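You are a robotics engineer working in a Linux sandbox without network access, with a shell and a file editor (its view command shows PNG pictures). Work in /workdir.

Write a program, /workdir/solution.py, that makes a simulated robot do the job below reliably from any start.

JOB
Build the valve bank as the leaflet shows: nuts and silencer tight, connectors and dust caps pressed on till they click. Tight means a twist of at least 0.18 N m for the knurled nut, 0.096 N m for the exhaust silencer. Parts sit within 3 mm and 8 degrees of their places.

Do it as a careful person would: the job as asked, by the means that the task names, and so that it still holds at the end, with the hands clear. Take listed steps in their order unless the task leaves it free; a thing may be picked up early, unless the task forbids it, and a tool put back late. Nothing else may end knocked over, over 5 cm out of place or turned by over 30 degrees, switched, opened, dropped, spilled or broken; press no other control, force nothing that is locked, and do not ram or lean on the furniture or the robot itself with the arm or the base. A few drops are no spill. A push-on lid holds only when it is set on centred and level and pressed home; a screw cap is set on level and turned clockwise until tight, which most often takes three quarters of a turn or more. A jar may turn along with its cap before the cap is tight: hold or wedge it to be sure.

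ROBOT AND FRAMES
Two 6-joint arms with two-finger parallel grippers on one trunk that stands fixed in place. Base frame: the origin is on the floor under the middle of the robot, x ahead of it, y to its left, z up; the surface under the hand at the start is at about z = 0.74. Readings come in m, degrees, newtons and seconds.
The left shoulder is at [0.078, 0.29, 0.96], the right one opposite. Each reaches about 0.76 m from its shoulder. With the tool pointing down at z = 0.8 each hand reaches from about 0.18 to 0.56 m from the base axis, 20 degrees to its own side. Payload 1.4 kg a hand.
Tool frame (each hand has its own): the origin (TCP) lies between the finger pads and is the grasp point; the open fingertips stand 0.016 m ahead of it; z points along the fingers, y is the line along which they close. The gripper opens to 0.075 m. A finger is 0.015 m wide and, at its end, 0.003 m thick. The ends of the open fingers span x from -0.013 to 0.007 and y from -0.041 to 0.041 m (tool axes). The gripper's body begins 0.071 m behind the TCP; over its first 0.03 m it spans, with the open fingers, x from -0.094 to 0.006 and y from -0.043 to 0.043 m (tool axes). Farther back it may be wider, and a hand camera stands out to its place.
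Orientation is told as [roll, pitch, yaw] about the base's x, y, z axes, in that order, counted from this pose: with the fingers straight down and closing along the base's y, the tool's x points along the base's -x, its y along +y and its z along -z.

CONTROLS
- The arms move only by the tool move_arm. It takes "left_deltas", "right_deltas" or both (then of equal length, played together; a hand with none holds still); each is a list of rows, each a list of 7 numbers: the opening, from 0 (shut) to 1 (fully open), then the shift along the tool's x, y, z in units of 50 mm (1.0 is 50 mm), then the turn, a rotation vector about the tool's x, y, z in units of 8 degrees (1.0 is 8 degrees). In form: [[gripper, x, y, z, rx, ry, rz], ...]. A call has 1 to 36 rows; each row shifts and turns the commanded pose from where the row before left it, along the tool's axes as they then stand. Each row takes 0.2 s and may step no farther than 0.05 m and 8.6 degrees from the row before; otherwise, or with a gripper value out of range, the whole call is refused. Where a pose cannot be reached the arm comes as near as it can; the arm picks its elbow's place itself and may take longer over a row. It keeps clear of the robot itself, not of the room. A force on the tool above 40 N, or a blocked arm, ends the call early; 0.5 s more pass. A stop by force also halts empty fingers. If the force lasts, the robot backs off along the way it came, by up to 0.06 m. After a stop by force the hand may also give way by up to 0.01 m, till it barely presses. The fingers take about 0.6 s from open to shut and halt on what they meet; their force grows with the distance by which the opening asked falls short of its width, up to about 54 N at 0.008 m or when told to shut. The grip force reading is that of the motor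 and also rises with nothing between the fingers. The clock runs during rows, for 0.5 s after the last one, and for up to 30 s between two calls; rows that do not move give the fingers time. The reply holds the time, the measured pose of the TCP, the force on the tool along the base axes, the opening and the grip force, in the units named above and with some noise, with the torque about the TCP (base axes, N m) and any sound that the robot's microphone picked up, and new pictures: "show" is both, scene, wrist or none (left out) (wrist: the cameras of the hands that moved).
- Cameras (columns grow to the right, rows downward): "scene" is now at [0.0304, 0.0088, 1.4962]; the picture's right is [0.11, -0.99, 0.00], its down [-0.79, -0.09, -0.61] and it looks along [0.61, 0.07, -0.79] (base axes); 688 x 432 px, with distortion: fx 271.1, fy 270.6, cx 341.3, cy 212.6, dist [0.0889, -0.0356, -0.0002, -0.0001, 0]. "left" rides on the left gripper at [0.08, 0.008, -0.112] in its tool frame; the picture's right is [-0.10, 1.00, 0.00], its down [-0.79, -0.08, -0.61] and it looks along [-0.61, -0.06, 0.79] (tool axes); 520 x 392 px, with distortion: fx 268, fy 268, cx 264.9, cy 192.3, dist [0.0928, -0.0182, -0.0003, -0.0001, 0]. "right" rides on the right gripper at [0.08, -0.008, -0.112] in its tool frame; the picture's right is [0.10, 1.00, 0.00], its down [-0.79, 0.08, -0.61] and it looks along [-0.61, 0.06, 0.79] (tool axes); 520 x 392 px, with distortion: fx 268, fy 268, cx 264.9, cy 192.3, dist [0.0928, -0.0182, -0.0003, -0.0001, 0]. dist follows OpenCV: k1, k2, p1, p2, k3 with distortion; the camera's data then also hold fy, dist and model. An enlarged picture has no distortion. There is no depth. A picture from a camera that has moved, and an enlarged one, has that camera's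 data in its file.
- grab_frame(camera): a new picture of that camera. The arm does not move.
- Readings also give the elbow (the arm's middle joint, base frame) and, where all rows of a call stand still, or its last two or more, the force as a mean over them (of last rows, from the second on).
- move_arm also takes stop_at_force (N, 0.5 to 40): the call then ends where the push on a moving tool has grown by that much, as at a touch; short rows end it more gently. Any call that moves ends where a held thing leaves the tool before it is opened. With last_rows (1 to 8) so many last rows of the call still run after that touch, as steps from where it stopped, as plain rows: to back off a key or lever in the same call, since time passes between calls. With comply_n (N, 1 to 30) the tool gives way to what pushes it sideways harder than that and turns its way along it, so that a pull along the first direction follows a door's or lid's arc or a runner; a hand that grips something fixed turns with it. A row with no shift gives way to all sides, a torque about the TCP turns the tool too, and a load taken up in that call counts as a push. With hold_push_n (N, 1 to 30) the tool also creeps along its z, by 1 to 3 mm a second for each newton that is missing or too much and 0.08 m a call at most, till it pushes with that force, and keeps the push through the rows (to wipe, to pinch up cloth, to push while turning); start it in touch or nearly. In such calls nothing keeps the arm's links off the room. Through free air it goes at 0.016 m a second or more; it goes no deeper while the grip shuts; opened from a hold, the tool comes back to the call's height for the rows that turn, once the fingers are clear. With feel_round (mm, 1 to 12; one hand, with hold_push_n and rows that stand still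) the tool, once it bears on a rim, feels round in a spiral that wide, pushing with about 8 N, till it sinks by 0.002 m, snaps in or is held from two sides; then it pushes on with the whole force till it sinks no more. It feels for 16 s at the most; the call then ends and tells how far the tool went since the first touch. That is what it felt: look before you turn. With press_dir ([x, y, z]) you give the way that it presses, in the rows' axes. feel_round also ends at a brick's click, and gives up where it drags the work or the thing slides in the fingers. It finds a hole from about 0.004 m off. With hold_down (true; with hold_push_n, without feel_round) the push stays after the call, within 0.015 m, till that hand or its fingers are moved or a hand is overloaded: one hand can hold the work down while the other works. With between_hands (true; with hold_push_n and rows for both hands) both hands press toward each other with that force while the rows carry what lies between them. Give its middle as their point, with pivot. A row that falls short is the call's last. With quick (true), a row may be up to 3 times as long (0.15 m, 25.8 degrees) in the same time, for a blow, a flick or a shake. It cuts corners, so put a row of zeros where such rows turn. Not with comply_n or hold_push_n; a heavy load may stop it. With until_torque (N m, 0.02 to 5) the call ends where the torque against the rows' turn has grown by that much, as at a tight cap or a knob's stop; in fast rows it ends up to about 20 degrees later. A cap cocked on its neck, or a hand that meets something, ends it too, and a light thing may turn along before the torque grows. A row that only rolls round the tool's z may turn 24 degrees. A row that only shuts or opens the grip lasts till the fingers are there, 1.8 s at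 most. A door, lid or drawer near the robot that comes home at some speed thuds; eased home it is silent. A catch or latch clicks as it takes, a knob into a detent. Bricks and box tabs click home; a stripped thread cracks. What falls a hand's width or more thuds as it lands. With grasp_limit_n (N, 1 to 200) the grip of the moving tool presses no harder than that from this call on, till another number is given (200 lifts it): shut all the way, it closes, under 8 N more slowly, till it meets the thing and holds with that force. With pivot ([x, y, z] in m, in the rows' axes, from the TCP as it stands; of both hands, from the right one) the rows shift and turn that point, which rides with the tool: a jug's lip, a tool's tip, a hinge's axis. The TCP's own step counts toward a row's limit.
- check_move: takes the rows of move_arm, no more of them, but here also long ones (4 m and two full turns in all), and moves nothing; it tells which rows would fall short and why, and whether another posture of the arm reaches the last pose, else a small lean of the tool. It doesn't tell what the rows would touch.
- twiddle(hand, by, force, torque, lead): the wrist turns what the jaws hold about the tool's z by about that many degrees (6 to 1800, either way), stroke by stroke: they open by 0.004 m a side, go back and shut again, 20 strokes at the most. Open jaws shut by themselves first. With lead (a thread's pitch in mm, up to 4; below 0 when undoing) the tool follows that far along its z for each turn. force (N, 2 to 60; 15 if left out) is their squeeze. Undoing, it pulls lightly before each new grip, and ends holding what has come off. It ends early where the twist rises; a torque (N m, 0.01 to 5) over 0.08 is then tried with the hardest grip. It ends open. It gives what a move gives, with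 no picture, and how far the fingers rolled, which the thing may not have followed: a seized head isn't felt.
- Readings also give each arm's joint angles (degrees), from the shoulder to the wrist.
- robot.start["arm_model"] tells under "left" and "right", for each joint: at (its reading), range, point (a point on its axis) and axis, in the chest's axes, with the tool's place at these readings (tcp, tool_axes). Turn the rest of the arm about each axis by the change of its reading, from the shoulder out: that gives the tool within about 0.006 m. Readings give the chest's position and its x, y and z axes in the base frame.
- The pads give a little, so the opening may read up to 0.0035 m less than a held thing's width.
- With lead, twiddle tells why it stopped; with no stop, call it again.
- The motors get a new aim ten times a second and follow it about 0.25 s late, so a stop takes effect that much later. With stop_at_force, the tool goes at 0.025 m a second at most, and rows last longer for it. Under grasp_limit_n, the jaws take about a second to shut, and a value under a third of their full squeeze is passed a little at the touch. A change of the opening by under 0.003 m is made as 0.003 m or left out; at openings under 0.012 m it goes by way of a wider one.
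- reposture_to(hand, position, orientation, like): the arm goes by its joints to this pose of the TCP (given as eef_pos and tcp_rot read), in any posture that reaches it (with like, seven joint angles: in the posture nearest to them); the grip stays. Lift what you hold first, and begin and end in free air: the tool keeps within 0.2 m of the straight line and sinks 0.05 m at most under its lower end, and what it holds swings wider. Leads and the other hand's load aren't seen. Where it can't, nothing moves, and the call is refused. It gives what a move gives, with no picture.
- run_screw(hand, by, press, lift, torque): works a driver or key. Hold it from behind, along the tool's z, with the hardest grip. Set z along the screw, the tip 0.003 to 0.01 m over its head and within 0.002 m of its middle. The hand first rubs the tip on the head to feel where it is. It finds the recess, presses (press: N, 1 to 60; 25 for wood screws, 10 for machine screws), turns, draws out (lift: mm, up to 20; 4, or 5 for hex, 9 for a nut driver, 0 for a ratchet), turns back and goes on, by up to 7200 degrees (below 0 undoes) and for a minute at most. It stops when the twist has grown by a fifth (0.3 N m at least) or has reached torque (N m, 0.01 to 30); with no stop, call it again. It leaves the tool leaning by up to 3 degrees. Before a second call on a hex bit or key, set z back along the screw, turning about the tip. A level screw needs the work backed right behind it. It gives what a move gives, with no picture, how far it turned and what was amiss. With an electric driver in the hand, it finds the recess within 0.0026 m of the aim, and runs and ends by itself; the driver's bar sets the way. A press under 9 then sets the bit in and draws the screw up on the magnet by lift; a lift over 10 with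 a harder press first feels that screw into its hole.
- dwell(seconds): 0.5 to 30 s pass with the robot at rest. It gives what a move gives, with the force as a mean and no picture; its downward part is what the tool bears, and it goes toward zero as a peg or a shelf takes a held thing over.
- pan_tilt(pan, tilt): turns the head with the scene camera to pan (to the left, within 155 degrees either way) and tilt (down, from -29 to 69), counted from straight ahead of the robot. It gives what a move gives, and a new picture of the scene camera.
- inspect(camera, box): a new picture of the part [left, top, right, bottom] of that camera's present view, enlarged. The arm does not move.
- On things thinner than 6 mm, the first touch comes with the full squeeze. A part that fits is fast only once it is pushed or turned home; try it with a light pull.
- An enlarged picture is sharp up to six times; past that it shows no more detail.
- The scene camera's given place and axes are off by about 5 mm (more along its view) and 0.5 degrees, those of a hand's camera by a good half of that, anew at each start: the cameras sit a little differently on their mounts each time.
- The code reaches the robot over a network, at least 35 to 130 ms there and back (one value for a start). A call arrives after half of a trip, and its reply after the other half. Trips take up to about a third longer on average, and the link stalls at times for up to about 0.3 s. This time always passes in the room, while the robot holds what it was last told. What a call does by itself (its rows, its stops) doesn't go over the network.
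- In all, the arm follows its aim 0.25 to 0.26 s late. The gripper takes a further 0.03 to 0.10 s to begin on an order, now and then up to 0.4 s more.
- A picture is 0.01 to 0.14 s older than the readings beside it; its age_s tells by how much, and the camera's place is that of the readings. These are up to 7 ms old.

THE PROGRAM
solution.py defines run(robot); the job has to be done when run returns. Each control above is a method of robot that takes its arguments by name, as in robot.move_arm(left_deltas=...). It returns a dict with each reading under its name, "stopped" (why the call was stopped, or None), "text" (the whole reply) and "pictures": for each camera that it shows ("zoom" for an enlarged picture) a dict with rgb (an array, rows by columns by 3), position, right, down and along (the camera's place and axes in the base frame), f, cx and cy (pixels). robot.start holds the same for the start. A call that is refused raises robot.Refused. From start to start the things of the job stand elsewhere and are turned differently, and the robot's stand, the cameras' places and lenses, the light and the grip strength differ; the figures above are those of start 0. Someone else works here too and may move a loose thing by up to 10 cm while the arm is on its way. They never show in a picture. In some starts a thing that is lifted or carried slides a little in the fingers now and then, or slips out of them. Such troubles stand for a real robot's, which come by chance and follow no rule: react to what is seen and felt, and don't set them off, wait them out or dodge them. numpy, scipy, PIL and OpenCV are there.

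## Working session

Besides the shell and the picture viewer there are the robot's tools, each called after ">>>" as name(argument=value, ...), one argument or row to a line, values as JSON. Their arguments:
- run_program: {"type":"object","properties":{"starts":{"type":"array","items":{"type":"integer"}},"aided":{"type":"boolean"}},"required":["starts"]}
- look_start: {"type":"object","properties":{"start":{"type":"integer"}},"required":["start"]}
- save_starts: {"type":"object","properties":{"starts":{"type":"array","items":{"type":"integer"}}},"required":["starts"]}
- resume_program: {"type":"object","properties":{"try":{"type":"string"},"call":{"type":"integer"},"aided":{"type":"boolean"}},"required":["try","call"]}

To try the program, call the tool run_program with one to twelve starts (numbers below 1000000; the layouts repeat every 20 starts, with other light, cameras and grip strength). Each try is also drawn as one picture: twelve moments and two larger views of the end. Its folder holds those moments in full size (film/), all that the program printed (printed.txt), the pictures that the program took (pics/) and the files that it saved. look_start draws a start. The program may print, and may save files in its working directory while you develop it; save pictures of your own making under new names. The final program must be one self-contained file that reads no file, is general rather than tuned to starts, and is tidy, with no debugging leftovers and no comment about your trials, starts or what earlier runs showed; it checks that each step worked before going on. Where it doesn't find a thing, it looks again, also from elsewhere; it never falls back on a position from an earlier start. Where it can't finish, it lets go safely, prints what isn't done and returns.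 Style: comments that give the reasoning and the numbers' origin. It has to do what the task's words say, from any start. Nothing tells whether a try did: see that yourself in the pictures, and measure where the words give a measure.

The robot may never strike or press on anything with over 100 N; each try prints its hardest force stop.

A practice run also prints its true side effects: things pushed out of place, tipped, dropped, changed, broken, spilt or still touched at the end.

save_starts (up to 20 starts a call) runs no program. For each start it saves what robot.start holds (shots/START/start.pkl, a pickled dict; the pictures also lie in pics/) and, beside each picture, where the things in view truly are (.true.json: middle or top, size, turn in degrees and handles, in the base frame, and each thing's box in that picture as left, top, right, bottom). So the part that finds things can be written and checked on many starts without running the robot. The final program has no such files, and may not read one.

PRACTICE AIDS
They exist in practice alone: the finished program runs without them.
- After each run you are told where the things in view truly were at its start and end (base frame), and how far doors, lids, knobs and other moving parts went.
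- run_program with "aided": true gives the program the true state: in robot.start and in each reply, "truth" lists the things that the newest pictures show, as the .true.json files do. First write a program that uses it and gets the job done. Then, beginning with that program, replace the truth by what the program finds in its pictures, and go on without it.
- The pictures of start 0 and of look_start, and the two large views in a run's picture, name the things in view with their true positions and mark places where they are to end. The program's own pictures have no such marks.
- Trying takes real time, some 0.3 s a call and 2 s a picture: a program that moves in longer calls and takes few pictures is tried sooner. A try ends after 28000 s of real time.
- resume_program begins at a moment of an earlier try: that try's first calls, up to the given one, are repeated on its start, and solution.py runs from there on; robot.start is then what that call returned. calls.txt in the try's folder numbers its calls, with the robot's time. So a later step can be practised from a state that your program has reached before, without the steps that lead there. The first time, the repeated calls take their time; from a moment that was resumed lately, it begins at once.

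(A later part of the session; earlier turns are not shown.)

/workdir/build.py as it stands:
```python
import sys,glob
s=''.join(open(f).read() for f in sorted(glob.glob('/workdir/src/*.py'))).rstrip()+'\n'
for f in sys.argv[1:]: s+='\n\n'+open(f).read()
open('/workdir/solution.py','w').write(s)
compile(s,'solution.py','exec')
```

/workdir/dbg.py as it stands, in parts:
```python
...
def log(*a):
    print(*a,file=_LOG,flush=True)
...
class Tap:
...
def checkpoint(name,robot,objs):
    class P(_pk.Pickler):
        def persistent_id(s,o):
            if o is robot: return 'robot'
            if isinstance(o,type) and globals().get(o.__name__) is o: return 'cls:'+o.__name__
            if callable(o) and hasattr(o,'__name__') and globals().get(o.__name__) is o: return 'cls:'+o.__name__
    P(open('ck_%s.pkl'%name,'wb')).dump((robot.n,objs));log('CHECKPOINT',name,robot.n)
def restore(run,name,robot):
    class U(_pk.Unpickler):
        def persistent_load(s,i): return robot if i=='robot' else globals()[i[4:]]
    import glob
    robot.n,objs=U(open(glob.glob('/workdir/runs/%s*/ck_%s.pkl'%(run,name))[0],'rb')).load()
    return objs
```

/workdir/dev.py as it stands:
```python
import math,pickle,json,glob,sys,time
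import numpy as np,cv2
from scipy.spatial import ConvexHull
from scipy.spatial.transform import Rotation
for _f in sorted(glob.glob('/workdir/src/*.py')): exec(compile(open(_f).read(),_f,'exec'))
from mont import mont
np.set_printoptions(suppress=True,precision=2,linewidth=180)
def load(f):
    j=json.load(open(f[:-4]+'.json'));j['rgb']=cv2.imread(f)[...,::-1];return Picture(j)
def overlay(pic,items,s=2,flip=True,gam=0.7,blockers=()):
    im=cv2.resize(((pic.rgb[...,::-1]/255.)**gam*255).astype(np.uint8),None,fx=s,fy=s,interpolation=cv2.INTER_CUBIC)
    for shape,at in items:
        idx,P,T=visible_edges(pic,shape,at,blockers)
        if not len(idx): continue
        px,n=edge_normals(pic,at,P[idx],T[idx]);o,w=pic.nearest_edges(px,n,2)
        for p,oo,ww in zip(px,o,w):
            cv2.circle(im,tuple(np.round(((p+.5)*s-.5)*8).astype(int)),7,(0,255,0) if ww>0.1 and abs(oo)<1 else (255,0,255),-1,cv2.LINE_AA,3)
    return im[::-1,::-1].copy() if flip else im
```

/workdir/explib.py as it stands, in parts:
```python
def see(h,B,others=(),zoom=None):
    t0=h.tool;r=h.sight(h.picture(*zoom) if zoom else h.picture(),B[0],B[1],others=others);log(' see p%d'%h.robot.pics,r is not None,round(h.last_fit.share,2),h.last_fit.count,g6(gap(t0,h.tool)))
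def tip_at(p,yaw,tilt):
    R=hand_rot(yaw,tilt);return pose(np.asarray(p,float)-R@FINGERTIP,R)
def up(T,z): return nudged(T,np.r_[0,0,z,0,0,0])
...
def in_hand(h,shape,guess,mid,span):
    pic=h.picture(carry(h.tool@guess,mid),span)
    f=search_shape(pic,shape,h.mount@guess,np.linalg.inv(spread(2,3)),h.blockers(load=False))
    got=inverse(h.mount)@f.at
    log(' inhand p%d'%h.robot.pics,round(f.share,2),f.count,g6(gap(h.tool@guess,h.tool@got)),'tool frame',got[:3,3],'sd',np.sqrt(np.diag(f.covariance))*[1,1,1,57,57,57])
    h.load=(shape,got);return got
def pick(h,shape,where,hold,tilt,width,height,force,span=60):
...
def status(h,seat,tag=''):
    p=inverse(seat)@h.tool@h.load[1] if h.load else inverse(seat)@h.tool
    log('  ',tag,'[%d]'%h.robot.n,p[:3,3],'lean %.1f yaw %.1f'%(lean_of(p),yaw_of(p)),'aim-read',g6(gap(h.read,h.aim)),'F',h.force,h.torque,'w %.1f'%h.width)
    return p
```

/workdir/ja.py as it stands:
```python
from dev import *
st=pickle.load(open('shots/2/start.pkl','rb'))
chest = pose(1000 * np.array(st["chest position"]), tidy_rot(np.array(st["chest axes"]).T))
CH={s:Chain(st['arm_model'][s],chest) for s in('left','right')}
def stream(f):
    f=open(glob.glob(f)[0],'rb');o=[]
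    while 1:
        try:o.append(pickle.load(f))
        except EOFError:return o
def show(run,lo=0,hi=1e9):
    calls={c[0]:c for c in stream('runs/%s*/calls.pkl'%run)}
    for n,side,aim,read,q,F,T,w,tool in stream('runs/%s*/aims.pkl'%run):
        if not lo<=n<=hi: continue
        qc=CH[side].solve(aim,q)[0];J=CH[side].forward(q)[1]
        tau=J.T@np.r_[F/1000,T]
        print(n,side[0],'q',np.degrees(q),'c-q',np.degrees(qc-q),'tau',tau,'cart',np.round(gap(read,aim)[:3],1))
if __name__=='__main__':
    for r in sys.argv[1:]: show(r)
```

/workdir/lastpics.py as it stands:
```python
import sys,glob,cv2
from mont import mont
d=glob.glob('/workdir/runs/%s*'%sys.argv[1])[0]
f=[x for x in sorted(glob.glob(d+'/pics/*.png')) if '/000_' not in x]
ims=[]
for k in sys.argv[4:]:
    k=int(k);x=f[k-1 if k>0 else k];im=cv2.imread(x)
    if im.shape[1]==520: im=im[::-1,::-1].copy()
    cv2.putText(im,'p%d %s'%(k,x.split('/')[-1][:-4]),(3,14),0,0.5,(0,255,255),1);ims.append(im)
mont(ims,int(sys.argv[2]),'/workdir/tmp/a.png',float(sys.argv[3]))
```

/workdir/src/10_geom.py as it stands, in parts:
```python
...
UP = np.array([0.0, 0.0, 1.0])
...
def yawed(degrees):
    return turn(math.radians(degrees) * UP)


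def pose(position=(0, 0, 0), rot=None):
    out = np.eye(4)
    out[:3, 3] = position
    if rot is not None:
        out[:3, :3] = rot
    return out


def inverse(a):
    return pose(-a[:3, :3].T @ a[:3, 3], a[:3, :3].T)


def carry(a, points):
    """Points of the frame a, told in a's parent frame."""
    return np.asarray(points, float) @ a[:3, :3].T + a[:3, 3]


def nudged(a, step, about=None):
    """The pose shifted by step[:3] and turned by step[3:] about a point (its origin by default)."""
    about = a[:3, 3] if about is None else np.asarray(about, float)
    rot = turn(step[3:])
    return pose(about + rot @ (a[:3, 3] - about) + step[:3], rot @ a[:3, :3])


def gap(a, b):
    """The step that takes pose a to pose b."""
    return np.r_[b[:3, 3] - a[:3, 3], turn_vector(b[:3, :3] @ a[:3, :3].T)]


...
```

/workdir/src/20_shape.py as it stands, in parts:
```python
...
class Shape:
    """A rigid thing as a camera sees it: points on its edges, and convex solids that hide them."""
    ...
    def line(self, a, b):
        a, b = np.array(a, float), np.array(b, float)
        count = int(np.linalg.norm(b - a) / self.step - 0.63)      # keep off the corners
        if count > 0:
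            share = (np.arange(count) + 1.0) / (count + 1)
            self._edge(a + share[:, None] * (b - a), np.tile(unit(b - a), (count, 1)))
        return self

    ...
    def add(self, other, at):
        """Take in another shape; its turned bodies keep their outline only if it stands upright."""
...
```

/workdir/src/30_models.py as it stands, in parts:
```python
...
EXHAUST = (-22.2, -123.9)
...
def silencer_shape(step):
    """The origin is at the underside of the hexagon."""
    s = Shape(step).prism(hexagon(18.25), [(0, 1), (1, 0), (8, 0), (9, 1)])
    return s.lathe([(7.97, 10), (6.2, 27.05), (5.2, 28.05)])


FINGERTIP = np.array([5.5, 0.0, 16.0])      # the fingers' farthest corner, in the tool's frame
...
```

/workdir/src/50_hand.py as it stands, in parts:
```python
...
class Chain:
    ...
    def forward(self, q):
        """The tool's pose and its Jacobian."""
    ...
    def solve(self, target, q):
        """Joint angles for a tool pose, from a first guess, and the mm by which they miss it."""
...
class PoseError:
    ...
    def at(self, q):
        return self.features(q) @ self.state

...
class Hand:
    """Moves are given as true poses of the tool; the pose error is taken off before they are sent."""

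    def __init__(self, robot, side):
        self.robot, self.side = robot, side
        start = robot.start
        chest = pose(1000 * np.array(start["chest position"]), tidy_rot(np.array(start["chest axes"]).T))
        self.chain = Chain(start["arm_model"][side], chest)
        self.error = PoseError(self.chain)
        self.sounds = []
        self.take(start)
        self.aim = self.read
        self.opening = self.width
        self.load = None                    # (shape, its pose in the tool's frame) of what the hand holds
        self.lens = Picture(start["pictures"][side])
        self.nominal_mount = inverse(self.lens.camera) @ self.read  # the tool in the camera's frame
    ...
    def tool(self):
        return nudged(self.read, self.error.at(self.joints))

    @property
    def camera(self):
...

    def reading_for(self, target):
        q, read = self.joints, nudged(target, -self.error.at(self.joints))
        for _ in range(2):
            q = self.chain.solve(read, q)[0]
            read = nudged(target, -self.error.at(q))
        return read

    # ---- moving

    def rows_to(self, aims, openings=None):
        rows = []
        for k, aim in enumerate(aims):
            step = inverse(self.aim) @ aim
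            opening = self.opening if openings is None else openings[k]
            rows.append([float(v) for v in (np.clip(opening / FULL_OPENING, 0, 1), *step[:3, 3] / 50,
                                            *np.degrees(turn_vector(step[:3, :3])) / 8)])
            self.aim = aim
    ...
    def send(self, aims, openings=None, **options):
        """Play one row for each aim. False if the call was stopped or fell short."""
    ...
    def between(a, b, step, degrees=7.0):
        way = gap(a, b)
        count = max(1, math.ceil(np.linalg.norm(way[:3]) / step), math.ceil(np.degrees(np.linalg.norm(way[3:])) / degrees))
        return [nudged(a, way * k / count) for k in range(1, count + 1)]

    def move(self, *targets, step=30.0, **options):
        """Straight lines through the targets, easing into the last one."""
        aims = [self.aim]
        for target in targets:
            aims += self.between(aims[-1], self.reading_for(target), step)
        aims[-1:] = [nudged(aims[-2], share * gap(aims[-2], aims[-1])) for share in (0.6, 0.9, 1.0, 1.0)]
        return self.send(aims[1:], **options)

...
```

```bash
cd /workdir; cat > exp4.py <<'E'
def run(robot):
    robot=Tap(robot);R,L,B=restore('009','a',robot);h=R;W=B[1]
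    T=tip_at(carry(W,(0,-72,100)),0,30)
    h.move(up(T,30));h.move(T)
    for k in range(4): h.send([h.aim]*3)
    h.move(up(T,-15));h.move(T)
    for k in range(4): h.send([h.aim]*3)
    q0=h.chain.solve(h.aim,h.joints)[0]
    for j,st in ((2,0.12),(1,0.08),(3,0.12),(0,0.06),(4,0.12)):
        for k in list(range(1,11))+list(range(9,-11,-1))+list(range(-9,1)):
            q=q0.copy();q[j]+=math.radians(st*k)
            h.send([h.chain.forward(q)[0]])
E
python3 build.py dbg.py explib.py exp4.py
cat > plot.py <<'E'
import numpy as np,cv2
def plot(panels,out='/workdir/tmp/a.png',W=1300,H=170):
    im=np.full((H*len(panels),W,3),255,np.uint8);cols=[(200,0,0),(0,0,220),(0,150,0),(0,0,0),(200,0,200),(0,160,200)]
    for i,(name,series) in enumerate(panels):
        lo=min(np.nanmin(s) for s in series);hi=max(np.nanmax(s) for s in series);hi=max(hi,lo+1e-6);n=max(len(s) for s in series)
        cv2.line(im,(0,i*H),(W,i*H),(0,0,0),1)
        for x in range(0,n,10 if n<300 else 50): X=int(50+x/(n-1)*(W-60));cv2.line(im,(X,i*H),(X,i*H+H),(225,225,225),1);cv2.putText(im,str(x),(X,i*H+H-2),0,0.3,(90,90,90))
        if lo<0<hi: Y=int(i*H+H-10-(0-lo)/(hi-lo)*(H-20));cv2.line(im,(50,Y),(W,Y),(190,190,190),1)
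        for s,c in zip(series,cols):
            p=np.c_[50+np.arange(len(s))/(n-1)*(W-60),i*H+H-10-(np.array(s)-lo)/(hi-lo)*(H-20)]
            cv2.polylines(im,[np.round(p*4).astype(np.int32)],False,c,1,cv2.LINE_AA,2)
        cv2.putText(im,'%.2f'%hi,(2,i*H+14),0,0.4,(0,0,0));cv2.putText(im,'%.2f'%lo,(2,i*H+H-6),0,0.4,(0,0,0));cv2.putText(im,name,(2,i*H+H//2),0,0.45,(0,0,200))
    cv2.imwrite(out,im)
E
```

```text
(no output)
```

>>> resume_program(
  try="009_start2",
  call=18,
)

```text
start 2: the program ran to its end; ended at 204 s after 212 calls; force stops 0; side effects: none; picture: runs/011_start2/film.png
truly, at the start (base frame, m): steel spacer middle [0.442, 0.372, 0.752], turned -98.0 degrees; seal ring middle [0.502, 0.364, 0.752], turned -98.0 degrees; solenoid coil middle [0.593, 0.351, 0.77], turned -98.0 degrees; steel spacer middle [0.432, 0.301, 0.752], turned -98.0 degrees; seal ring middle [0.492, 0.292, 0.752], turned -98.0 degrees; solenoid coil middle [0.583, 0.28, 0.77], turned -98.0 degrees; steel spacer middle [0.422, 0.23, 0.752], turned -98.0 degrees; seal ring middle [0.482, 0.221, 0.752], turned -98.0 degrees; solenoid coil middle [0.573, 0.208, 0.77], turned -98.0 degrees; knurled nut middle [0.52, -0.246, 0.754], turned -77.0 degrees; valve connector middle [0.585, -0.231, 0.763], turned -77.0 degrees; dust cap middle [0.462, -0.26, 0.755], turned -77.0 degrees; knurled nut middle [0.537, -0.316, 0.754], turned -77.0 degrees; valve connector middle [0.602, -0.301, 0.763], turned -77.0 degrees; dust cap middle [0.479, -0.33, 0.755], turned -77.0 degrees; knurled nut middle [0.553, -0.386, 0.754], turned -77.0 degrees
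truly, at the end (base frame, m): steel spacer middle [0.442, 0.372, 0.752], turned -98.0 degrees; seal ring middle [0.502, 0.364, 0.752], turned -98.0 degrees; solenoid coil middle [0.593, 0.351, 0.77], turned -98.0 degrees; steel spacer middle [0.432, 0.301, 0.752], turned -98.0 degrees; seal ring middle [0.492, 0.292, 0.752], turned -98.0 degrees; solenoid coil middle [0.583, 0.28, 0.77], turned -98.0 degrees; steel spacer middle [0.422, 0.23, 0.752], turned -98.0 degrees; seal ring middle [0.482, 0.221, 0.752], turned -98.0 degrees; solenoid coil middle [0.573, 0.208, 0.77], turned -98.0 degrees; knurled nut middle [0.52, -0.246, 0.754], turned -77.0 degrees; valve connector middle [0.585, -0.231, 0.763], turned -77.0 degrees; dust cap middle [0.462, -0.26, 0.755], turned -77.0 degrees; knurled nut middle [0.537, -0.316, 0.754], turned -77.0 degrees; valve connector middle [0.602, -0.301, 0.763], turned -77.0 degrees; dust cap middle [0.479, -0.33, 0.755], turned -77.0 degrees; knurled nut middle [0.553, -0.386, 0.754], turned -77.0 degrees
```

```bash
cd /workdir; cat > jp.py <<'E'
from ja import *
from plot import plot
D=stream('runs/%s*/aims.pkl'%sys.argv[1])[int(sys.argv[2]):]
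Q=np.degrees([d[4] for d in D]);C=np.degrees([CH[d[1]].solve(d[2],d[4])[0] for d in D])
print(C[0])
plot([('q%d'%j,[C[:,j]-C[-1,j],Q[:,j]-C[-1,j]]) for j in range(5)])
E
python3 jp.py 011 7; python3 ja.py 011 | head -12
```

```text
[ 30.25  31.78  84.49  35.21 105.34  28.43]
19 r q [ 30.03  30.09  79.68  41.54 104.92  28.06] c-q [ 0.21  0.39 -0.1  -0.12  0.42  0.35] tau [-0.25  0.27  1.06  0.87  0.08 -0.12] cart [ 0.4  1.1 -2.2]
20 r q [ 30.08  31.44  84.13  35.64 104.95  28.16] c-q [ 0.16  0.35  0.36 -0.43  0.39  0.27] tau [-0.34 -0.33 -0.04  0.15  0.13 -0.08] cart [-0.5  0.2 -4.2]
21 r q [ 30.08  31.44  84.13  35.64 104.95  28.16] c-q [ 0.16  0.35  0.36 -0.43  0.39  0.27] tau [ 0.03  0.11  0.   -0.03 -0.03 -0.  ] cart [-0.5  0.2 -4.2]
22 r q [ 30.07  31.43  84.17  35.58 104.9   28.06] c-q [ 0.17  0.36  0.32 -0.37  0.44  0.37] tau [-0.37 -0.14  0.07  0.16  0.16 -0.03] cart [-0.5  0.2 -4.1]
23 r q [ 30.08  31.41  84.2   35.57 104.9   28.07] c-q [ 0.17  0.38  0.29 -0.36  0.44  0.36] tau [ 0.03  0.07  0.12  0.1  -0.02 -0.04] cart [-0.4  0.2 -4.1]
24 r q [ 30.08  31.41  84.21  35.55 104.9   28.07] c-q [ 0.17  0.37  0.28 -0.34  0.44  0.36] tau [ 0.21 -0.2   0.02  0.14 -0.08 -0.05] cart [-0.4  0.2 -4. ]
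25 r q [ 30.11  32.42  86.15  32.61 104.92  28.1 ] c-q [ 0.14  0.27  0.45 -0.41  0.42  0.34] tau [-0.21 -0.72 -0.56 -0.15  0.1  -0.05] cart [-0.9 -0.3 -4. ]
26 r q [ 30.06  32.4   84.45  35.3  104.95  28.15] c-q [ 0.18 -0.61  0.04 -0.09  0.39  0.28] tau [-0.02  0.48  0.5   0.22 -0.02 -0.03] cart [0.5 1.  5. ]
27 r q [ 30.07  32.42  84.39  35.34 104.95  28.16] c-q [ 0.18 -0.64  0.11 -0.13  0.39  0.27] tau [-0.07  0.53  0.44  0.15  0.03 -0.03] cart [0.4 0.9 4.9]
28 r q [ 30.09  32.35  84.53  35.18 105.01  28.15] c-q [ 0.16 -0.57 -0.04  0.03  0.33  0.28] tau [-0.35  0.38  0.39  0.16  0.08 -0.04] cart [0.4 0.9 4.9]
29 r q [ 30.09  32.35  84.51  35.2  105.01  28.15] c-q [ 0.16 -0.57 -0.02  0.01  0.33  0.28] tau [ 0.03  0.48  0.19 -0.07 -0.04 -0.03] cart [0.4 0.9 4.8]
30 r q [ 30.05  32.32  84.55  35.14 104.9   28.1 ] c-q [ 0.2  -0.53 -0.06  0.07  0.44  0.33] tau [-0.01  0.34  0.29  0.08 -0.   -0.03] cart [0.3 0.9 4.7]Traceback (most recent call last):
  File "/workdir/ja.py", line 18, in <module>
    for r in sys.argv[1:]: show(r)
                           ~~~~^^^
  File "/workdir/ja.py", line 16, in show
    print(n,side[0],'q',np.degrees(q),'c-q',np.degrees(qc-q),'tau',tau,'cart',np.round(gap(read,aim)[:3],1))
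    ~~~~~^^^^^^^^^^^^^^^^^^^^^^^^^^^^^^^^^^^^^^^^^^^^^^^^^^^^^^^^^^^^^^^^^^^^^^^^^^^^^^^^^^^^^^^^^^^^^^^^^^^
BrokenPipeError: [Errno 32] Broken pipe
```

View /workdir/tmp/a.png

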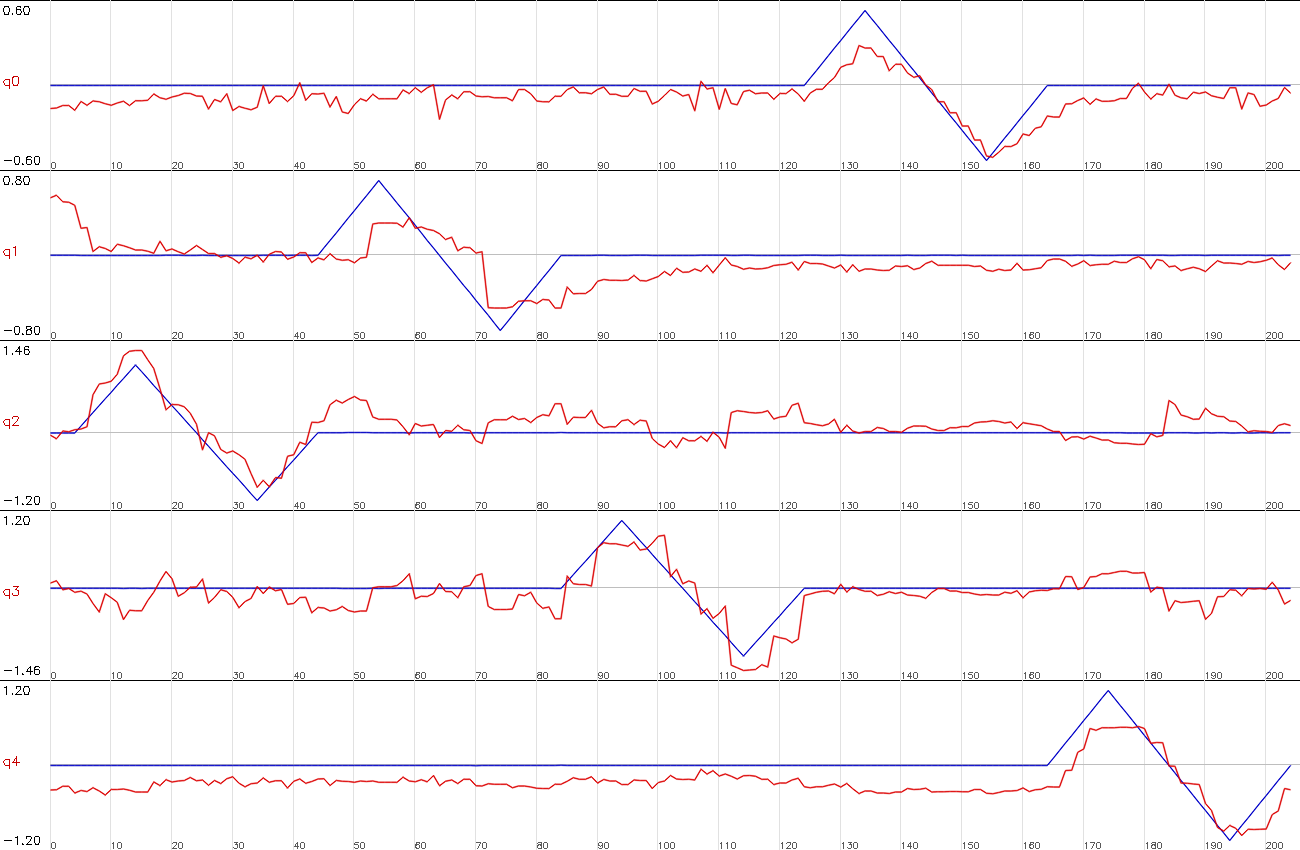

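```bash
cd /workdir; cat > cp.py <<'E'
from ja import *
from plot import plot
D=stream('runs/%s*/aims.pkl'%sys.argv[1])[int(sys.argv[2]):]
ref=D[-1][2]
A=np.array([gap(ref,d[2]) for d in D])*[1,1,1,57.3,57.3,57.3];R=np.array([gap(ref,d[3]) for d in D])*[1,1,1,57.3,57.3,57.3]
plot([(n,[A[:,j],R[:,j],R[:,j]-A[:,j]]) for j,n in enumerate('x y z rx ry rz'.split())],H=150)
E
python3 cp.py 011 7; python3 - <<'E'
from ja import *
for c in stream('runs/011*/calls.pkl')[68:80]: print(c[0],c[3]['clock'],c[3]['right_joint angles'],c[3]['right_eef_pos'],c[3]['right_tcp_rot'],c[3]['right_elbow'])
print(c[3]['text'])
E
```

```text
87 90.1 [30.2, 32.1, 0.0, 84.7, 35.0, 105.1, 28.1] [0.4912, -0.0762, 0.8975] [1.4, -31.7, -2.2] [0.198, -0.2189, 1.184]
88 90.9 [30.2, 32.1, 0.0, 84.6, 35.1, 105.1, 28.2] [0.491, -0.0759, 0.8976] [1.4, -31.7, -2.1] [0.198, -0.2189, 1.184]
89 91.6 [30.2, 32.1, 0.0, 84.6, 35.1, 105.1, 28.1] [0.4908, -0.0761, 0.8976] [1.3, -31.7, -2.1] [0.198, -0.2189, 1.184]
90 92.4 [30.0, 32.0, 0.0, 84.5, 35.3, 105.1, 28.2] [0.4921, -0.0775, 0.8989] [1.5, -31.7, -2.4] [0.198, -0.2198, 1.1841]
91 93.2 [30.1, 31.9, 0.0, 84.6, 35.1, 105.0, 28.2] [0.4916, -0.0765, 0.8989] [1.5, -31.8, -2.3] [0.198, -0.2198, 1.1841]
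92 94.0 [30.1, 31.9, 0.0, 84.6, 35.1, 105.1, 28.2] [0.4915, -0.0762, 0.8988] [1.5, -31.8, -2.3] [0.198, -0.2198, 1.1841]
93 94.8 [30.1, 31.8, 0.0, 84.6, 35.1, 105.0, 28.2] [0.4916, -0.0763, 0.8995] [1.6, -31.9, -2.3] [0.198, -0.2198, 1.1841]
94 95.6 [30.2, 31.8, 0.0, 84.5, 35.3, 105.1, 28.2] [0.4911, -0.0762, 0.8994] [1.5, -31.8, -2.3] [0.198, -0.2198, 1.1841]
95 96.3 [30.2, 31.8, 0.0, 84.5, 35.3, 105.1, 28.2] [0.4911, -0.0762, 0.8995] [1.5, -31.8, -2.3] [0.198, -0.2198, 1.1841]
96 97.1 [30.1, 31.7, 0.0, 84.5, 35.3, 105.0, 28.2] [0.4913, -0.0761, 0.9007] [1.6, -31.8, -2.3] [0.1972, -0.2201, 1.185]
97 97.9 [30.1, 31.7, 0.0, 84.5, 35.3, 105.0, 28.2] [0.4914, -0.0761, 0.9008] [1.6, -31.8, -2.3] [0.1972, -0.2201, 1.185]
98 98.7 [30.2, 31.2, 0.0, 84.7, 34.9, 105.1, 28.2] [0.4924, -0.0756, 0.9044] [2.1, -32.5, -2.6] [0.1951, -0.2209, 1.1858]
clock: 98.7
left_eef_pos: [0.4282, 0.2999, 0.9161]
left_tcp_rot: [-2.7, -16.0, 4.4]
left_contact_force: [0.2, -1.0, -0.2]
left_ft_torque: [0.02, -0.01, 0.04]
left_grip_width: 0.075
left_grip_force: 0.1
left_joint angles: [-1.1, 16.9, 0.0, 99.1, 47.8, 88.2, 3.1]
left_elbow: [0.1569, 0.302, 1.2129]
right_eef_pos: [0.4924, -0.0756, 0.9044]
right_tcp_rot: [2.1, -32.5, -2.6]
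right_contact_force: [3.2, 2.1, 0.4]
right_ft_torque: [-0.04, 0.07, 0.01]
right_grip_width: 0.075
right_grip_force: 0.0
right_joint angles: [30.2, 31.2, 0.0, 84.7, 34.9, 105.1, 28.2]
right_elbow: [0.1951, -0.2209, 1.1858]
right joints allow a turn about the tool's z of: [90.0, -150.0]
chest position: [-0.0001, 0.0, 0.96]
chest axes: [[1.0, 0.0, 0.0], [0.0, 1.0, 0.0], [0.0, 0.0, 1.0]]
head pan, tilt: [1.3, 56.3]
```

View /workdir/tmp/a.png

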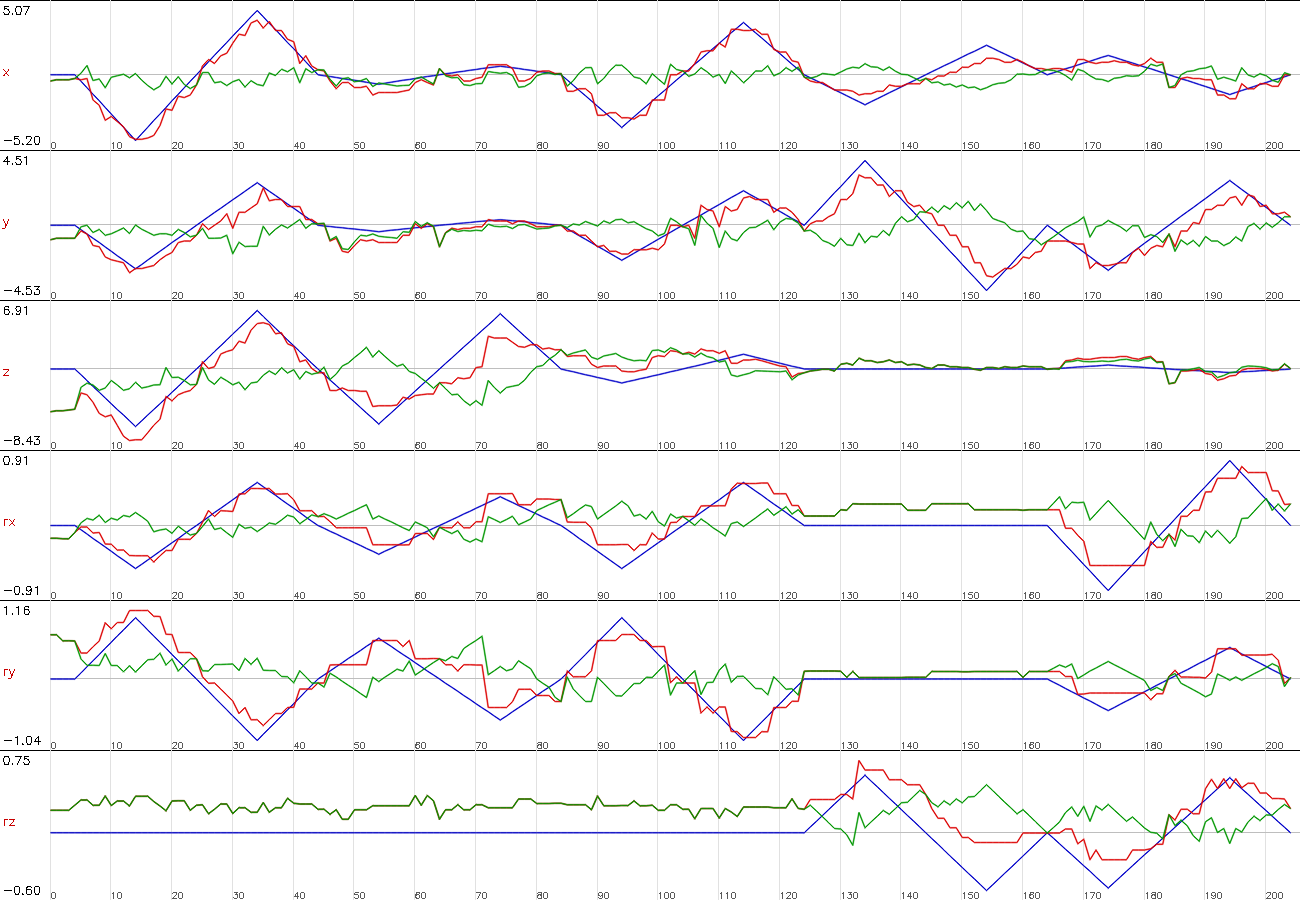

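```bash
cd /workdir; cat > exp5.py <<'E'
def run(robot):
    robot=Tap(robot);R,L,B=restore('009','a',robot);h=R;W=B[1]
    h.opening=0
    for yaw,tilt,p in ((35,35,[-35,36,0]),(0,20,[-35,-105,0])):
        T=tip_at(carry(W,p),yaw,tilt)
        h.move(up(T,110),up(T,40));see(h,B);h.move(up(T,3));see(h,B);a0=h.aim;q0=h.joints
        for dz in (6,12,18,26,34,42,50,42,34,26,18,12,6):
            h.send(h.between(h.aim,up(a0,-dz),4)+[up(a0,-dz)]*3)
            log(dz,carry(inverse(W)@h.tool,FINGERTIP),h.force,h.torque)
        h.move(up(T,40),up(T,110))
E
python3 build.py dbg.py explib.py exp5.py
```

```text
(no output)
```

>>> resume_program(
  try="009_start2",
  call=18,
)

```text
start 2: the program ran to its end; ended at 85 s after 36 calls; force stops 0; side effects: none; picture: runs/012_start2/film.png
truly, at the start (base frame, m): steel spacer middle [0.442, 0.372, 0.752], turned -98.0 degrees; seal ring middle [0.502, 0.364, 0.752], turned -98.0 degrees; solenoid coil middle [0.593, 0.351, 0.77], turned -98.0 degrees; steel spacer middle [0.432, 0.301, 0.752], turned -98.0 degrees; seal ring middle [0.492, 0.292, 0.752], turned -98.0 degrees; solenoid coil middle [0.583, 0.28, 0.77], turned -98.0 degrees; steel spacer middle [0.422, 0.23, 0.752], turned -98.0 degrees; seal ring middle [0.482, 0.221, 0.752], turned -98.0 degrees; solenoid coil middle [0.573, 0.208, 0.77], turned -98.0 degrees; knurled nut middle [0.52, -0.246, 0.754], turned -77.0 degrees; valve connector middle [0.585, -0.231, 0.763], turned -77.0 degrees; dust cap middle [0.462, -0.26, 0.755], turned -77.0 degrees; knurled nut middle [0.537, -0.316, 0.754], turned -77.0 degrees; valve connector middle [0.602, -0.301, 0.763], turned -77.0 degrees; dust cap middle [0.479, -0.33, 0.755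], turned -77.0 degrees; knurled nut middle [0.553, -0.386, 0.754], turned -77.0 degrees
truly, at the end (base frame, m): steel spacer middle [0.442, 0.372, 0.752], turned -98.0 degrees; seal ring middle [0.502, 0.364, 0.752], turned -98.0 degrees; solenoid coil middle [0.593, 0.351, 0.77], turned -98.0 degrees; steel spacer middle [0.432, 0.301, 0.752], turned -98.0 degrees; seal ring middle [0.492, 0.292, 0.752], turned -98.0 degrees; solenoid coil middle [0.583, 0.28, 0.77], turned -98.0 degrees; steel spacer middle [0.422, 0.23, 0.752], turned -98.0 degrees; seal ring middle [0.482, 0.221, 0.752], turned -98.0 degrees; solenoid coil middle [0.573, 0.208, 0.77], turned -98.0 degrees; knurled nut middle [0.52, -0.246, 0.754], turned -77.0 degrees; valve connector middle [0.585, -0.231, 0.763], turned -77.0 degrees; dust cap middle [0.462, -0.26, 0.755], turned -77.0 degrees; knurled nut middle [0.537, -0.316, 0.754], turned -77.0 degrees; valve connector middle [0.602, -0.301, 0.763], turned -77.0 degrees; dust cap middle [0.479, -0.33, 0.755], turned -77.0 degrees; knurled nut middle [0.553, -0.386, 0.754], turned -77.0 degrees
```

```bash
cd /workdir; python3 ja.py 012 | cut -d']' -f2-3,4; grep -v see runs/012*/log.txt | cut -c1-200 | head -16; tail -1 runs/012*/log.txt
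```

```text
 c-q [ 0.21  0.7  -0.1  -0.12  0.37 -0.05] tau [ 0.03 -0.58 -0.21  0.04 -0.    0.01] cart [-0.9  0.4 -5.2
 c-q [ 0.14  0.7  -0.22  0.18  0.3   0.07] tau [-0.2  -0.59 -0.32 -0.07  0.07  0.02] cart [-1.2 -0.5 -5.2
 c-q [ 0.15  0.56 -0.23  0.24  0.32  0.07] tau [ 0.12 -0.63 -0.44 -0.14 -0.02  0.  ] cart [-1.1 -0.3 -4. 
 c-q [ 0.15  1.23 -0.08 -0.49  0.31  0.07] tau [-0.1  -1.78 -1.1  -0.31  0.02 -0.  ] cart [-1.2 -0.4 -9.3
 c-q [ 0.13  1.94  0.14 -1.41  0.3   0.06] tau [-0.17 -1.86 -0.23  0.31  0.06 -0.05] cart [ -1.1  -0.5 -14.8
 c-q [ 0.05  2.87  0.45 -2.67  0.15 -0.  ] tau [ 0.22 -3.3  -0.6   0.39 -0.05  0.  ] cart [ -1.   -0.8 -22.2
 c-q [ 0.06  3.89  0.62 -3.85  0.16  0.01] tau [-0.02 -4.77 -0.9   0.58  0.04 -0.04] cart [ -1.   -0.7 -29.6
 c-q [ 0.06  4.93  0.76 -5.04  0.16  0.01] tau [-0.1  -6.73 -1.59  0.56  0.11 -0.01] cart [ -1.   -0.7 -37.1
 c-q [ 0.06  5.95  0.83 -6.13  0.16  0.01] tau [ 0.12 -8.28 -1.73  0.83  0.05  0.  ] cart [ -1.   -0.7 -44.2
 c-q [ 0.06  4.85  0.82 -5.03  0.06  0.  ] tau [-0.06 -6.2  -0.92  0.89  0.09  0.01] cart [ -1.3  -0.6 -36.8
 c-q [ 0.    3.87  0.65 -3.89 -0.01  0.04] tau [-0.4  -4.41 -0.24  0.93  0.16 -0.06] cart [ -1.   -0.7 -29.6
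 c-q [ 0.    2.85  0.44 -2.66 -0.01  0.04] tau [-0.47 -3.68 -0.45  0.59  0.2  -0.08] cart [ -1.   -0.7 -22. 
 c-q [-0.    1.85  0.36 -1.68 -0.    0.03] tau [ 0.21 -2.05  0.12  0.59 -0.04  0.02] cart [ -1.   -0.8 -14.8
 c-q [-0.    1.14  0.14 -0.74 -0.    0.03] tau [-0.14 -1.2   0.07  0.34  0.06 -0.06] cart [-1.  -0.8 -9.2
 c-q [ 0.04  0.42 -0.11  0.22  0.02  0.05] tau [ 0.16 -0.35 -0.04  0.04 -0.07  0.02] cart [-1.2 -0.6 -3.5
 c-q [ 0.11 -0.49  0.   -0.14  0.1   0.17] tau [-0.43  0.35  0.33  0.11  0.16 -0.04] cart [0.2 1.3 4.5
 c-q [ 0.03  0.3   0.46 -0.44  0.53  0.43] tau [ 0.12 -0.45 -0.44 -0.17 -0.05 -0.01] cart [-0.8 -1.5 -4. 
 c-q [ 0.16  0.39  0.26 -0.28  0.6   0.22] tau [-0.08 -0.69 -0.56 -0.17  0.02 -0.02] cart [-1.2 -1.  -3.8
 c-q [ 0.1   0.31  0.3  -0.33  0.44  0.25] tau [ 0.27 -0.5   0.05  0.28 -0.13  0.  ] cart [-1.1 -0.9 -3.4
 c-q [ 0.03  0.93  0.71 -1.41  0.33  0.18] tau [-0.23 -1.44 -0.57  0.16  0.04 -0.03] cart [-1.  -1.1 -9. 
 c-q [ 0.05  1.55  1.07 -2.39  0.33  0.19] tau [-0.28 -3.16 -1.67 -0.06  0.1  -0.02] cart [ -1.2  -1.1 -14.4
 c-q [-0.03  2.51  1.38 -3.61  0.2   0.22] tau [-0.05 -3.57 -1.4   0.39  0.03 -0.03] cart [ -1.1  -1.3 -21.9
 c-q [-0.01  3.49  1.67 -4.87  0.21  0.24] tau [ 0.06 -5.39 -2.23  0.43  0.   -0.01] cart [ -1.1  -1.1 -29.4
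 c-q [-0.09  4.48  1.95 -6.19  0.13  0.25] tau [-0.12 -6.34 -2.12  0.89  0.12 -0.07] cart [ -0.8  -1.4 -36.9
 c-q [-0.13  5.55  2.06 -7.28  0.07  0.24] tau [ 0.06 -7.6  -2.47  1.13  0.05 -0.09] cart [ -0.8  -1.5 -44.4
 c-q [-0.11  4.54  1.83 -6.03  0.08  0.25] tau [-0.05 -6.38 -2.19  0.89  0.07 -0.09] cart [ -0.8  -1.4 -36.9
 c-q [-0.05  3.54  1.56 -4.76  0.1   0.31] tau [-0.03 -5.12 -2.02  0.51  0.03 -0.02] cart [ -1.   -1.  -29.4
 c-q [-0.06  2.55  1.27 -3.48  0.09  0.3 ] tau [-0.33 -3.9  -1.42  0.46  0.15 -0.07] cart [ -1.1  -1.1 -21.8
 c-q [-0.05  1.63  0.88 -2.17  0.1   0.31] tau [ 0.06 -2.45 -1.02  0.21  0.03  0.01] cart [ -1.1  -1.  -14.3
 c-q [-0.03  1.02  0.52 -1.2   0.1   0.33] tau [-0.57 -1.17 -0.41  0.2   0.25 -0.1 ] cart [-1.  -0.8 -9. 
 c-q [-0.01  0.41  0.14 -0.15  0.2   0.36] tau [-0.09 -0.62 -0.13  0.14  0.03 -0.02] cart [-1.  -0.9 -3.5
 c-q [-0.01 -0.56 -0.09  0.09  0.12  0.32] tau [-0.13  0.65  0.43  0.03  0.05 -0.04] cart [0.7 0.1 4.5
6 [-33.84  36.49   0.41] [0.  0.3 1.3] [-0.04  0.03  0.  ]
12 [-33.68  36.56  -0.29] [ 0.1 -0.2  3.8] [-0.04  0.1   0.01]
18 [-33.68  36.53  -0.79] [-2.6 -2.7  5.1] [-0.03  0.07  0.03]
26 [-33.44  36.42  -1.39] [-4.8 -3.5  8.7] [-0.02  0.08  0.01]
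34 [-33.5   36.38  -1.99] [-6.3 -5.4 12.7] [-0.1   0.18  0.02]
42 [-33.5   36.38  -2.49] [-8.  -6.9 17.4] [-0.1   0.19 -0.03]
50 [-33.51  36.38  -3.38] [-10.8  -8.7  21.7] [-0.11  0.23 -0.03]
42 [-33.18  36.24  -2.78] [-9.1 -7.7 16.7] [-0.06  0.17 -0.04]
34 [-33.42  36.28  -1.98] [-7.2 -7.1 12.4] [-0.03  0.14  0.01]
26 [-33.42  36.28  -1.58] [-5.1 -5.5 10. ] [-0.05  0.08  0.01]
18 [-33.44  36.38  -0.78] [-4.6 -3.3  6. ] [ 0.    0.04 -0.02]
12 [-33.44  36.38  -0.38] [-2.3 -2.4  3.5] [-0.01  0.01  0.04]
6 [-33.46  36.44  -0.08] [-0.8 -0.3  0.9] [ 0.04 -0.01  0.01]
6 [ -33.67 -103.88    0.27] [-1.4  0.   1.8] [0.01 0.07 0.  ]
12 [ -33.56 -104.14   -0.13] [-0.7 -0.9  4. ] [0.03 0.12 0.  ]
18 [ -33.4  -104.06   -0.73] [-0.5 -0.9  8. ] [ 0.01  0.12 -0.01]
6 [ -33.88 -103.6     0.33] [-0.8 -0.6  1.8] [ 0.02 -0.01  0.  ]
```

```bash
cd /workdir; cat > exp6.py <<'E'
def run(robot):
    robot=Tap(robot);R,L,B=restore('009','a',robot);h=R;W=B[1]
    T=tip_at(carry(W,(0,-72,100)),0,30)
    h.move(up(T,30));h.move(T);a0=h.aim
    for amp,tail in ((0.01,0),(0.1,0),(0.3,0),(1,0),(1,2),(3,0),(3,2),(0.3,2)):
        for k in range(20):
            h.send([up(a0,amp*(k%2))]*(1+tail))
    for k in range(20):
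        h.send([up(a0,0.3*(j%2)) for j in range(8)])
    h.send([a0])
E
python3 build.py dbg.py explib.py exp6.py
```

```text
(no output)
```

>>> resume_program(
  try="009_start2",
  call=18,
)

```text
start 2: the program ran to its end; ended at 228 s after 183 calls; force stops 0; side effects: none; picture: runs/013_start2/film.png
truly, at the start (base frame, m): steel spacer middle [0.442, 0.372, 0.752], turned -98.0 degrees; seal ring middle [0.502, 0.364, 0.752], turned -98.0 degrees; solenoid coil middle [0.593, 0.351, 0.77], turned -98.0 degrees; steel spacer middle [0.432, 0.301, 0.752], turned -98.0 degrees; seal ring middle [0.492, 0.292, 0.752], turned -98.0 degrees; solenoid coil middle [0.583, 0.28, 0.77], turned -98.0 degrees; steel spacer middle [0.422, 0.23, 0.752], turned -98.0 degrees; seal ring middle [0.482, 0.221, 0.752], turned -98.0 degrees; solenoid coil middle [0.573, 0.208, 0.77], turned -98.0 degrees; knurled nut middle [0.52, -0.246, 0.754], turned -77.0 degrees; valve connector middle [0.585, -0.231, 0.763], turned -77.0 degrees; dust cap middle [0.462, -0.26, 0.755], turned -77.0 degrees; knurled nut middle [0.537, -0.316, 0.754], turned -77.0 degrees; valve connector middle [0.602, -0.301, 0.763], turned -77.0 degrees; dust cap middle [0.479, -0.33, 0.755], turned -77.0 degrees; knurled nut middle [0.553, -0.386, 0.754], turned -77.0 degrees
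truly, at the end (base frame, m): steel spacer middle [0.442, 0.372, 0.752], turned -98.0 degrees; seal ring middle [0.502, 0.364, 0.752], turned -98.0 degrees; solenoid coil middle [0.593, 0.351, 0.77], turned -98.0 degrees; steel spacer middle [0.432, 0.301, 0.752], turned -98.0 degrees; seal ring middle [0.492, 0.292, 0.752], turned -98.0 degrees; solenoid coil middle [0.583, 0.28, 0.77], turned -98.0 degrees; steel spacer middle [0.422, 0.23, 0.752], turned -98.0 degrees; seal ring middle [0.482, 0.221, 0.752], turned -98.0 degrees; solenoid coil middle [0.573, 0.208, 0.77], turned -98.0 degrees; knurled nut middle [0.52, -0.246, 0.754], turned -77.0 degrees; valve connector middle [0.585, -0.231, 0.763], turned -77.0 degrees; dust cap middle [0.462, -0.26, 0.755], turned -77.0 degrees; knurled nut middle [0.537, -0.316, 0.754], turned -77.0 degrees; valve connector middle [0.602, -0.301, 0.763], turned -77.0 degrees; dust cap middle [0.479, -0.33, 0.755], turned -77.0 degrees; knurled nut middle [0.553, -0.386, 0.754], turned -77.0 degrees
```

```bash
cd /workdir; sed -i "s/'x y z rx ry rz'.split()/'x y z'.split()/; s/,R\[:,j\]-A\[:,j\]//" cp.py; python3 cp.py 013 2
```

```text
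(no output)
```

View /workdir/tmp/a.png

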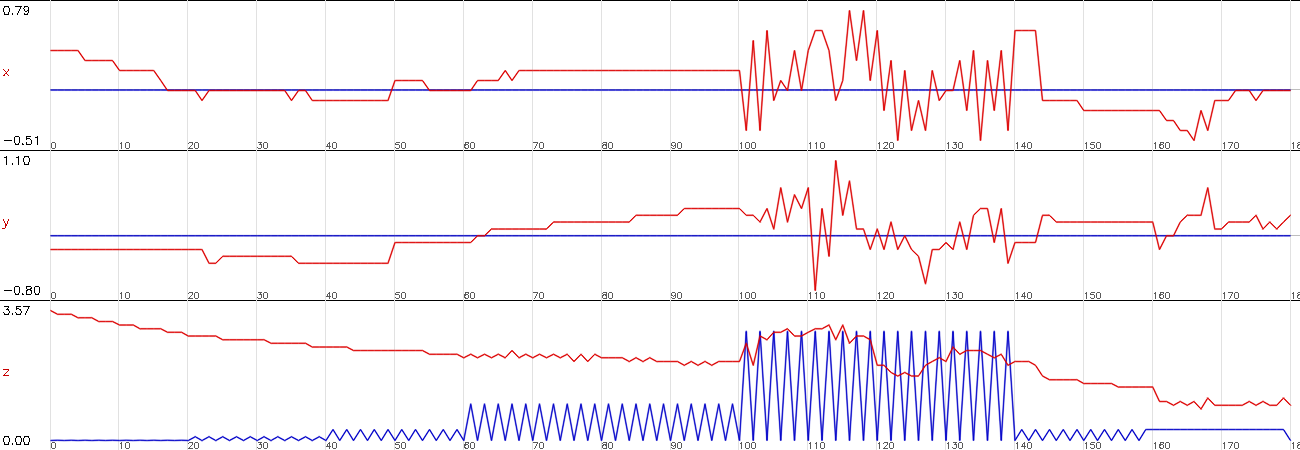

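```bash
cd /workdir
python3 - <<'E'
s=open('/workdir/src/50_hand.py').read()
s=s.replace('''        return nudged(self.read, self.error.at(self.joints))

''','''        return nudged(self.read, self.error.at(self.joints) - self.FLEX * gap(self.read, self.aim))

''')
s=s.replace('''    """Moves are given as true poses of the tool; the pose error is taken off before they are sent."""
''','''    """Moves are given as true poses of the tool; the pose error is taken off before they are sent."""

    # From pressing a fingertip on the block: the joints' stiffness (N mm per radian), and the
    # share of the way to the aim by which the readings run ahead of the links.
    STIFFNESS = np.array([80.0, 80, 80, 10, 10, 10]) * 1000
    FLEX = 0.09
''')
s=s.replace('''    # ---- moving
''','''    def leaning(self, read, point, push, twist=0.0):
        """The aim at which a tool held at this reading bears down on a point with push (N) and twists it (N m)."""
        q = self.chain.solve(read, self.joints)[0]
        tool, jacobian = self.chain.forward(q)
        force = -push * UP
        wrench = np.r_[force, np.cross(tool[:3, :3] @ point, force) + 1000 * twist * UP]
        return self.chain.forward(q + jacobian.T @ wrench / self.STIFFNESS)[0] if push or twist else read

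    # ---- moving
''')
open('/workdir/src/50_hand.py','w').write(s)
s=open('/workdir/explib.py').read()
s+='''
def lower(h,seat,entry,inside,tol=0.7,foot=(0,0,0),most=2.0,steps=30):
    g=h.load[1];pt=carry(g,foot);trim=np.zeros(3);push=0
    P=lambda: carry(inverse(seat)@h.tool,pt)-foot
    z=P()[2]+gap(h.read,h.aim)[2];last=P()[2]
    for k in range(steps):
        p=P()
        if p[2]<inside: log('  in after',k);return True
        trim[:2]=np.clip(trim[:2]-0.6*(seat[:3,:3]@p)[:2],-4,4)
        if math.hypot(*p[:2])<tol or p[2]>entry+3:
            if z<p[2]-4.5 and k and last-p[2]<0.4: push=min(most,push+0.7)
            z=max(z-1.5,p[2]-5)
        last=p[2]
        T=up(seat,z)@inverse(g)
        a=h.leaning(nudged(h.reading_for(T),np.r_[trim,0,0,0]),pt,push)
        h.send(h.between(h.aim,a,3)+[a]);status(h,seat,'z%.1f push %.1f'%(z,push))
    return False
def press(h,seat,F,foot=(0,0,0),g=None,step=1.5):
    pt=carry(h.load[1],foot) if g is None else g
    a=h.leaning(h.read,pt,F);h.send(h.between(h.aim,a,step*4,3)+[a]*2);return status(h,seat,'press %.0f'%F)
'''
open('/workdir/explib.py','w').write(s)
E
cat > exp3.py <<'E'
def run(robot):
    robot=Tap(robot);R,L,B=restore('009','a',robot);h=R;W=B[1]
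    sh=silencer_shape(0.6)
    w=pose([659,-286,758],yawed(13-30))
    sh=Shape(0.6).add(sh,pose(rot=yawed(30)))
    g=pick(h,sh,w,(-1.5,0,1.5),32,18.25,28,30)
    seat=W@pose([*EXHAUST,0],yawed(60))
    T=lambda z,y=0: up(seat,z)@pose(rot=yawed(y))@inverse(h.load[1])
    h.move(nudged(h.tool,np.r_[-80,0,50,0,0,0]),T(90),T(30));see(h,B);h.move(T(15));see(h,B);in_hand(h,sh,h.load[1],(0,0,8),60)
    checkpoint('b',robot,(R,L,B))
    lower(h,seat,8,5.5,foot=(0,0,-8),steps=20)
    in_hand(h,sh,h.load[1],(0,0,8),60);see(h,B);p=status(h,seat)
    press(h,seat,3);press(h,seat,5);in_hand(h,sh,h.load[1],(0,0,8),60);see(h,B);p=status(h,seat)
    checkpoint('c',robot,(R,L,B))
    for y in range(-10,-91,-10):
        a=h.leaning(h.reading_for(T(p[2,3],y)),h.load[1][:3,3],4)
        h.send(h.between(h.aim,a,5,3)+[a]);p=status(h,seat,y)
        if y%30==0: see(h,B)
    in_hand(h,sh,h.load[1],(0,0,8),60);p=status(h,seat)
    checkpoint('d',robot,(R,L,B))
E
python3 build.py dbg.py explib.py exp3.py
```

```text
(no output)
```

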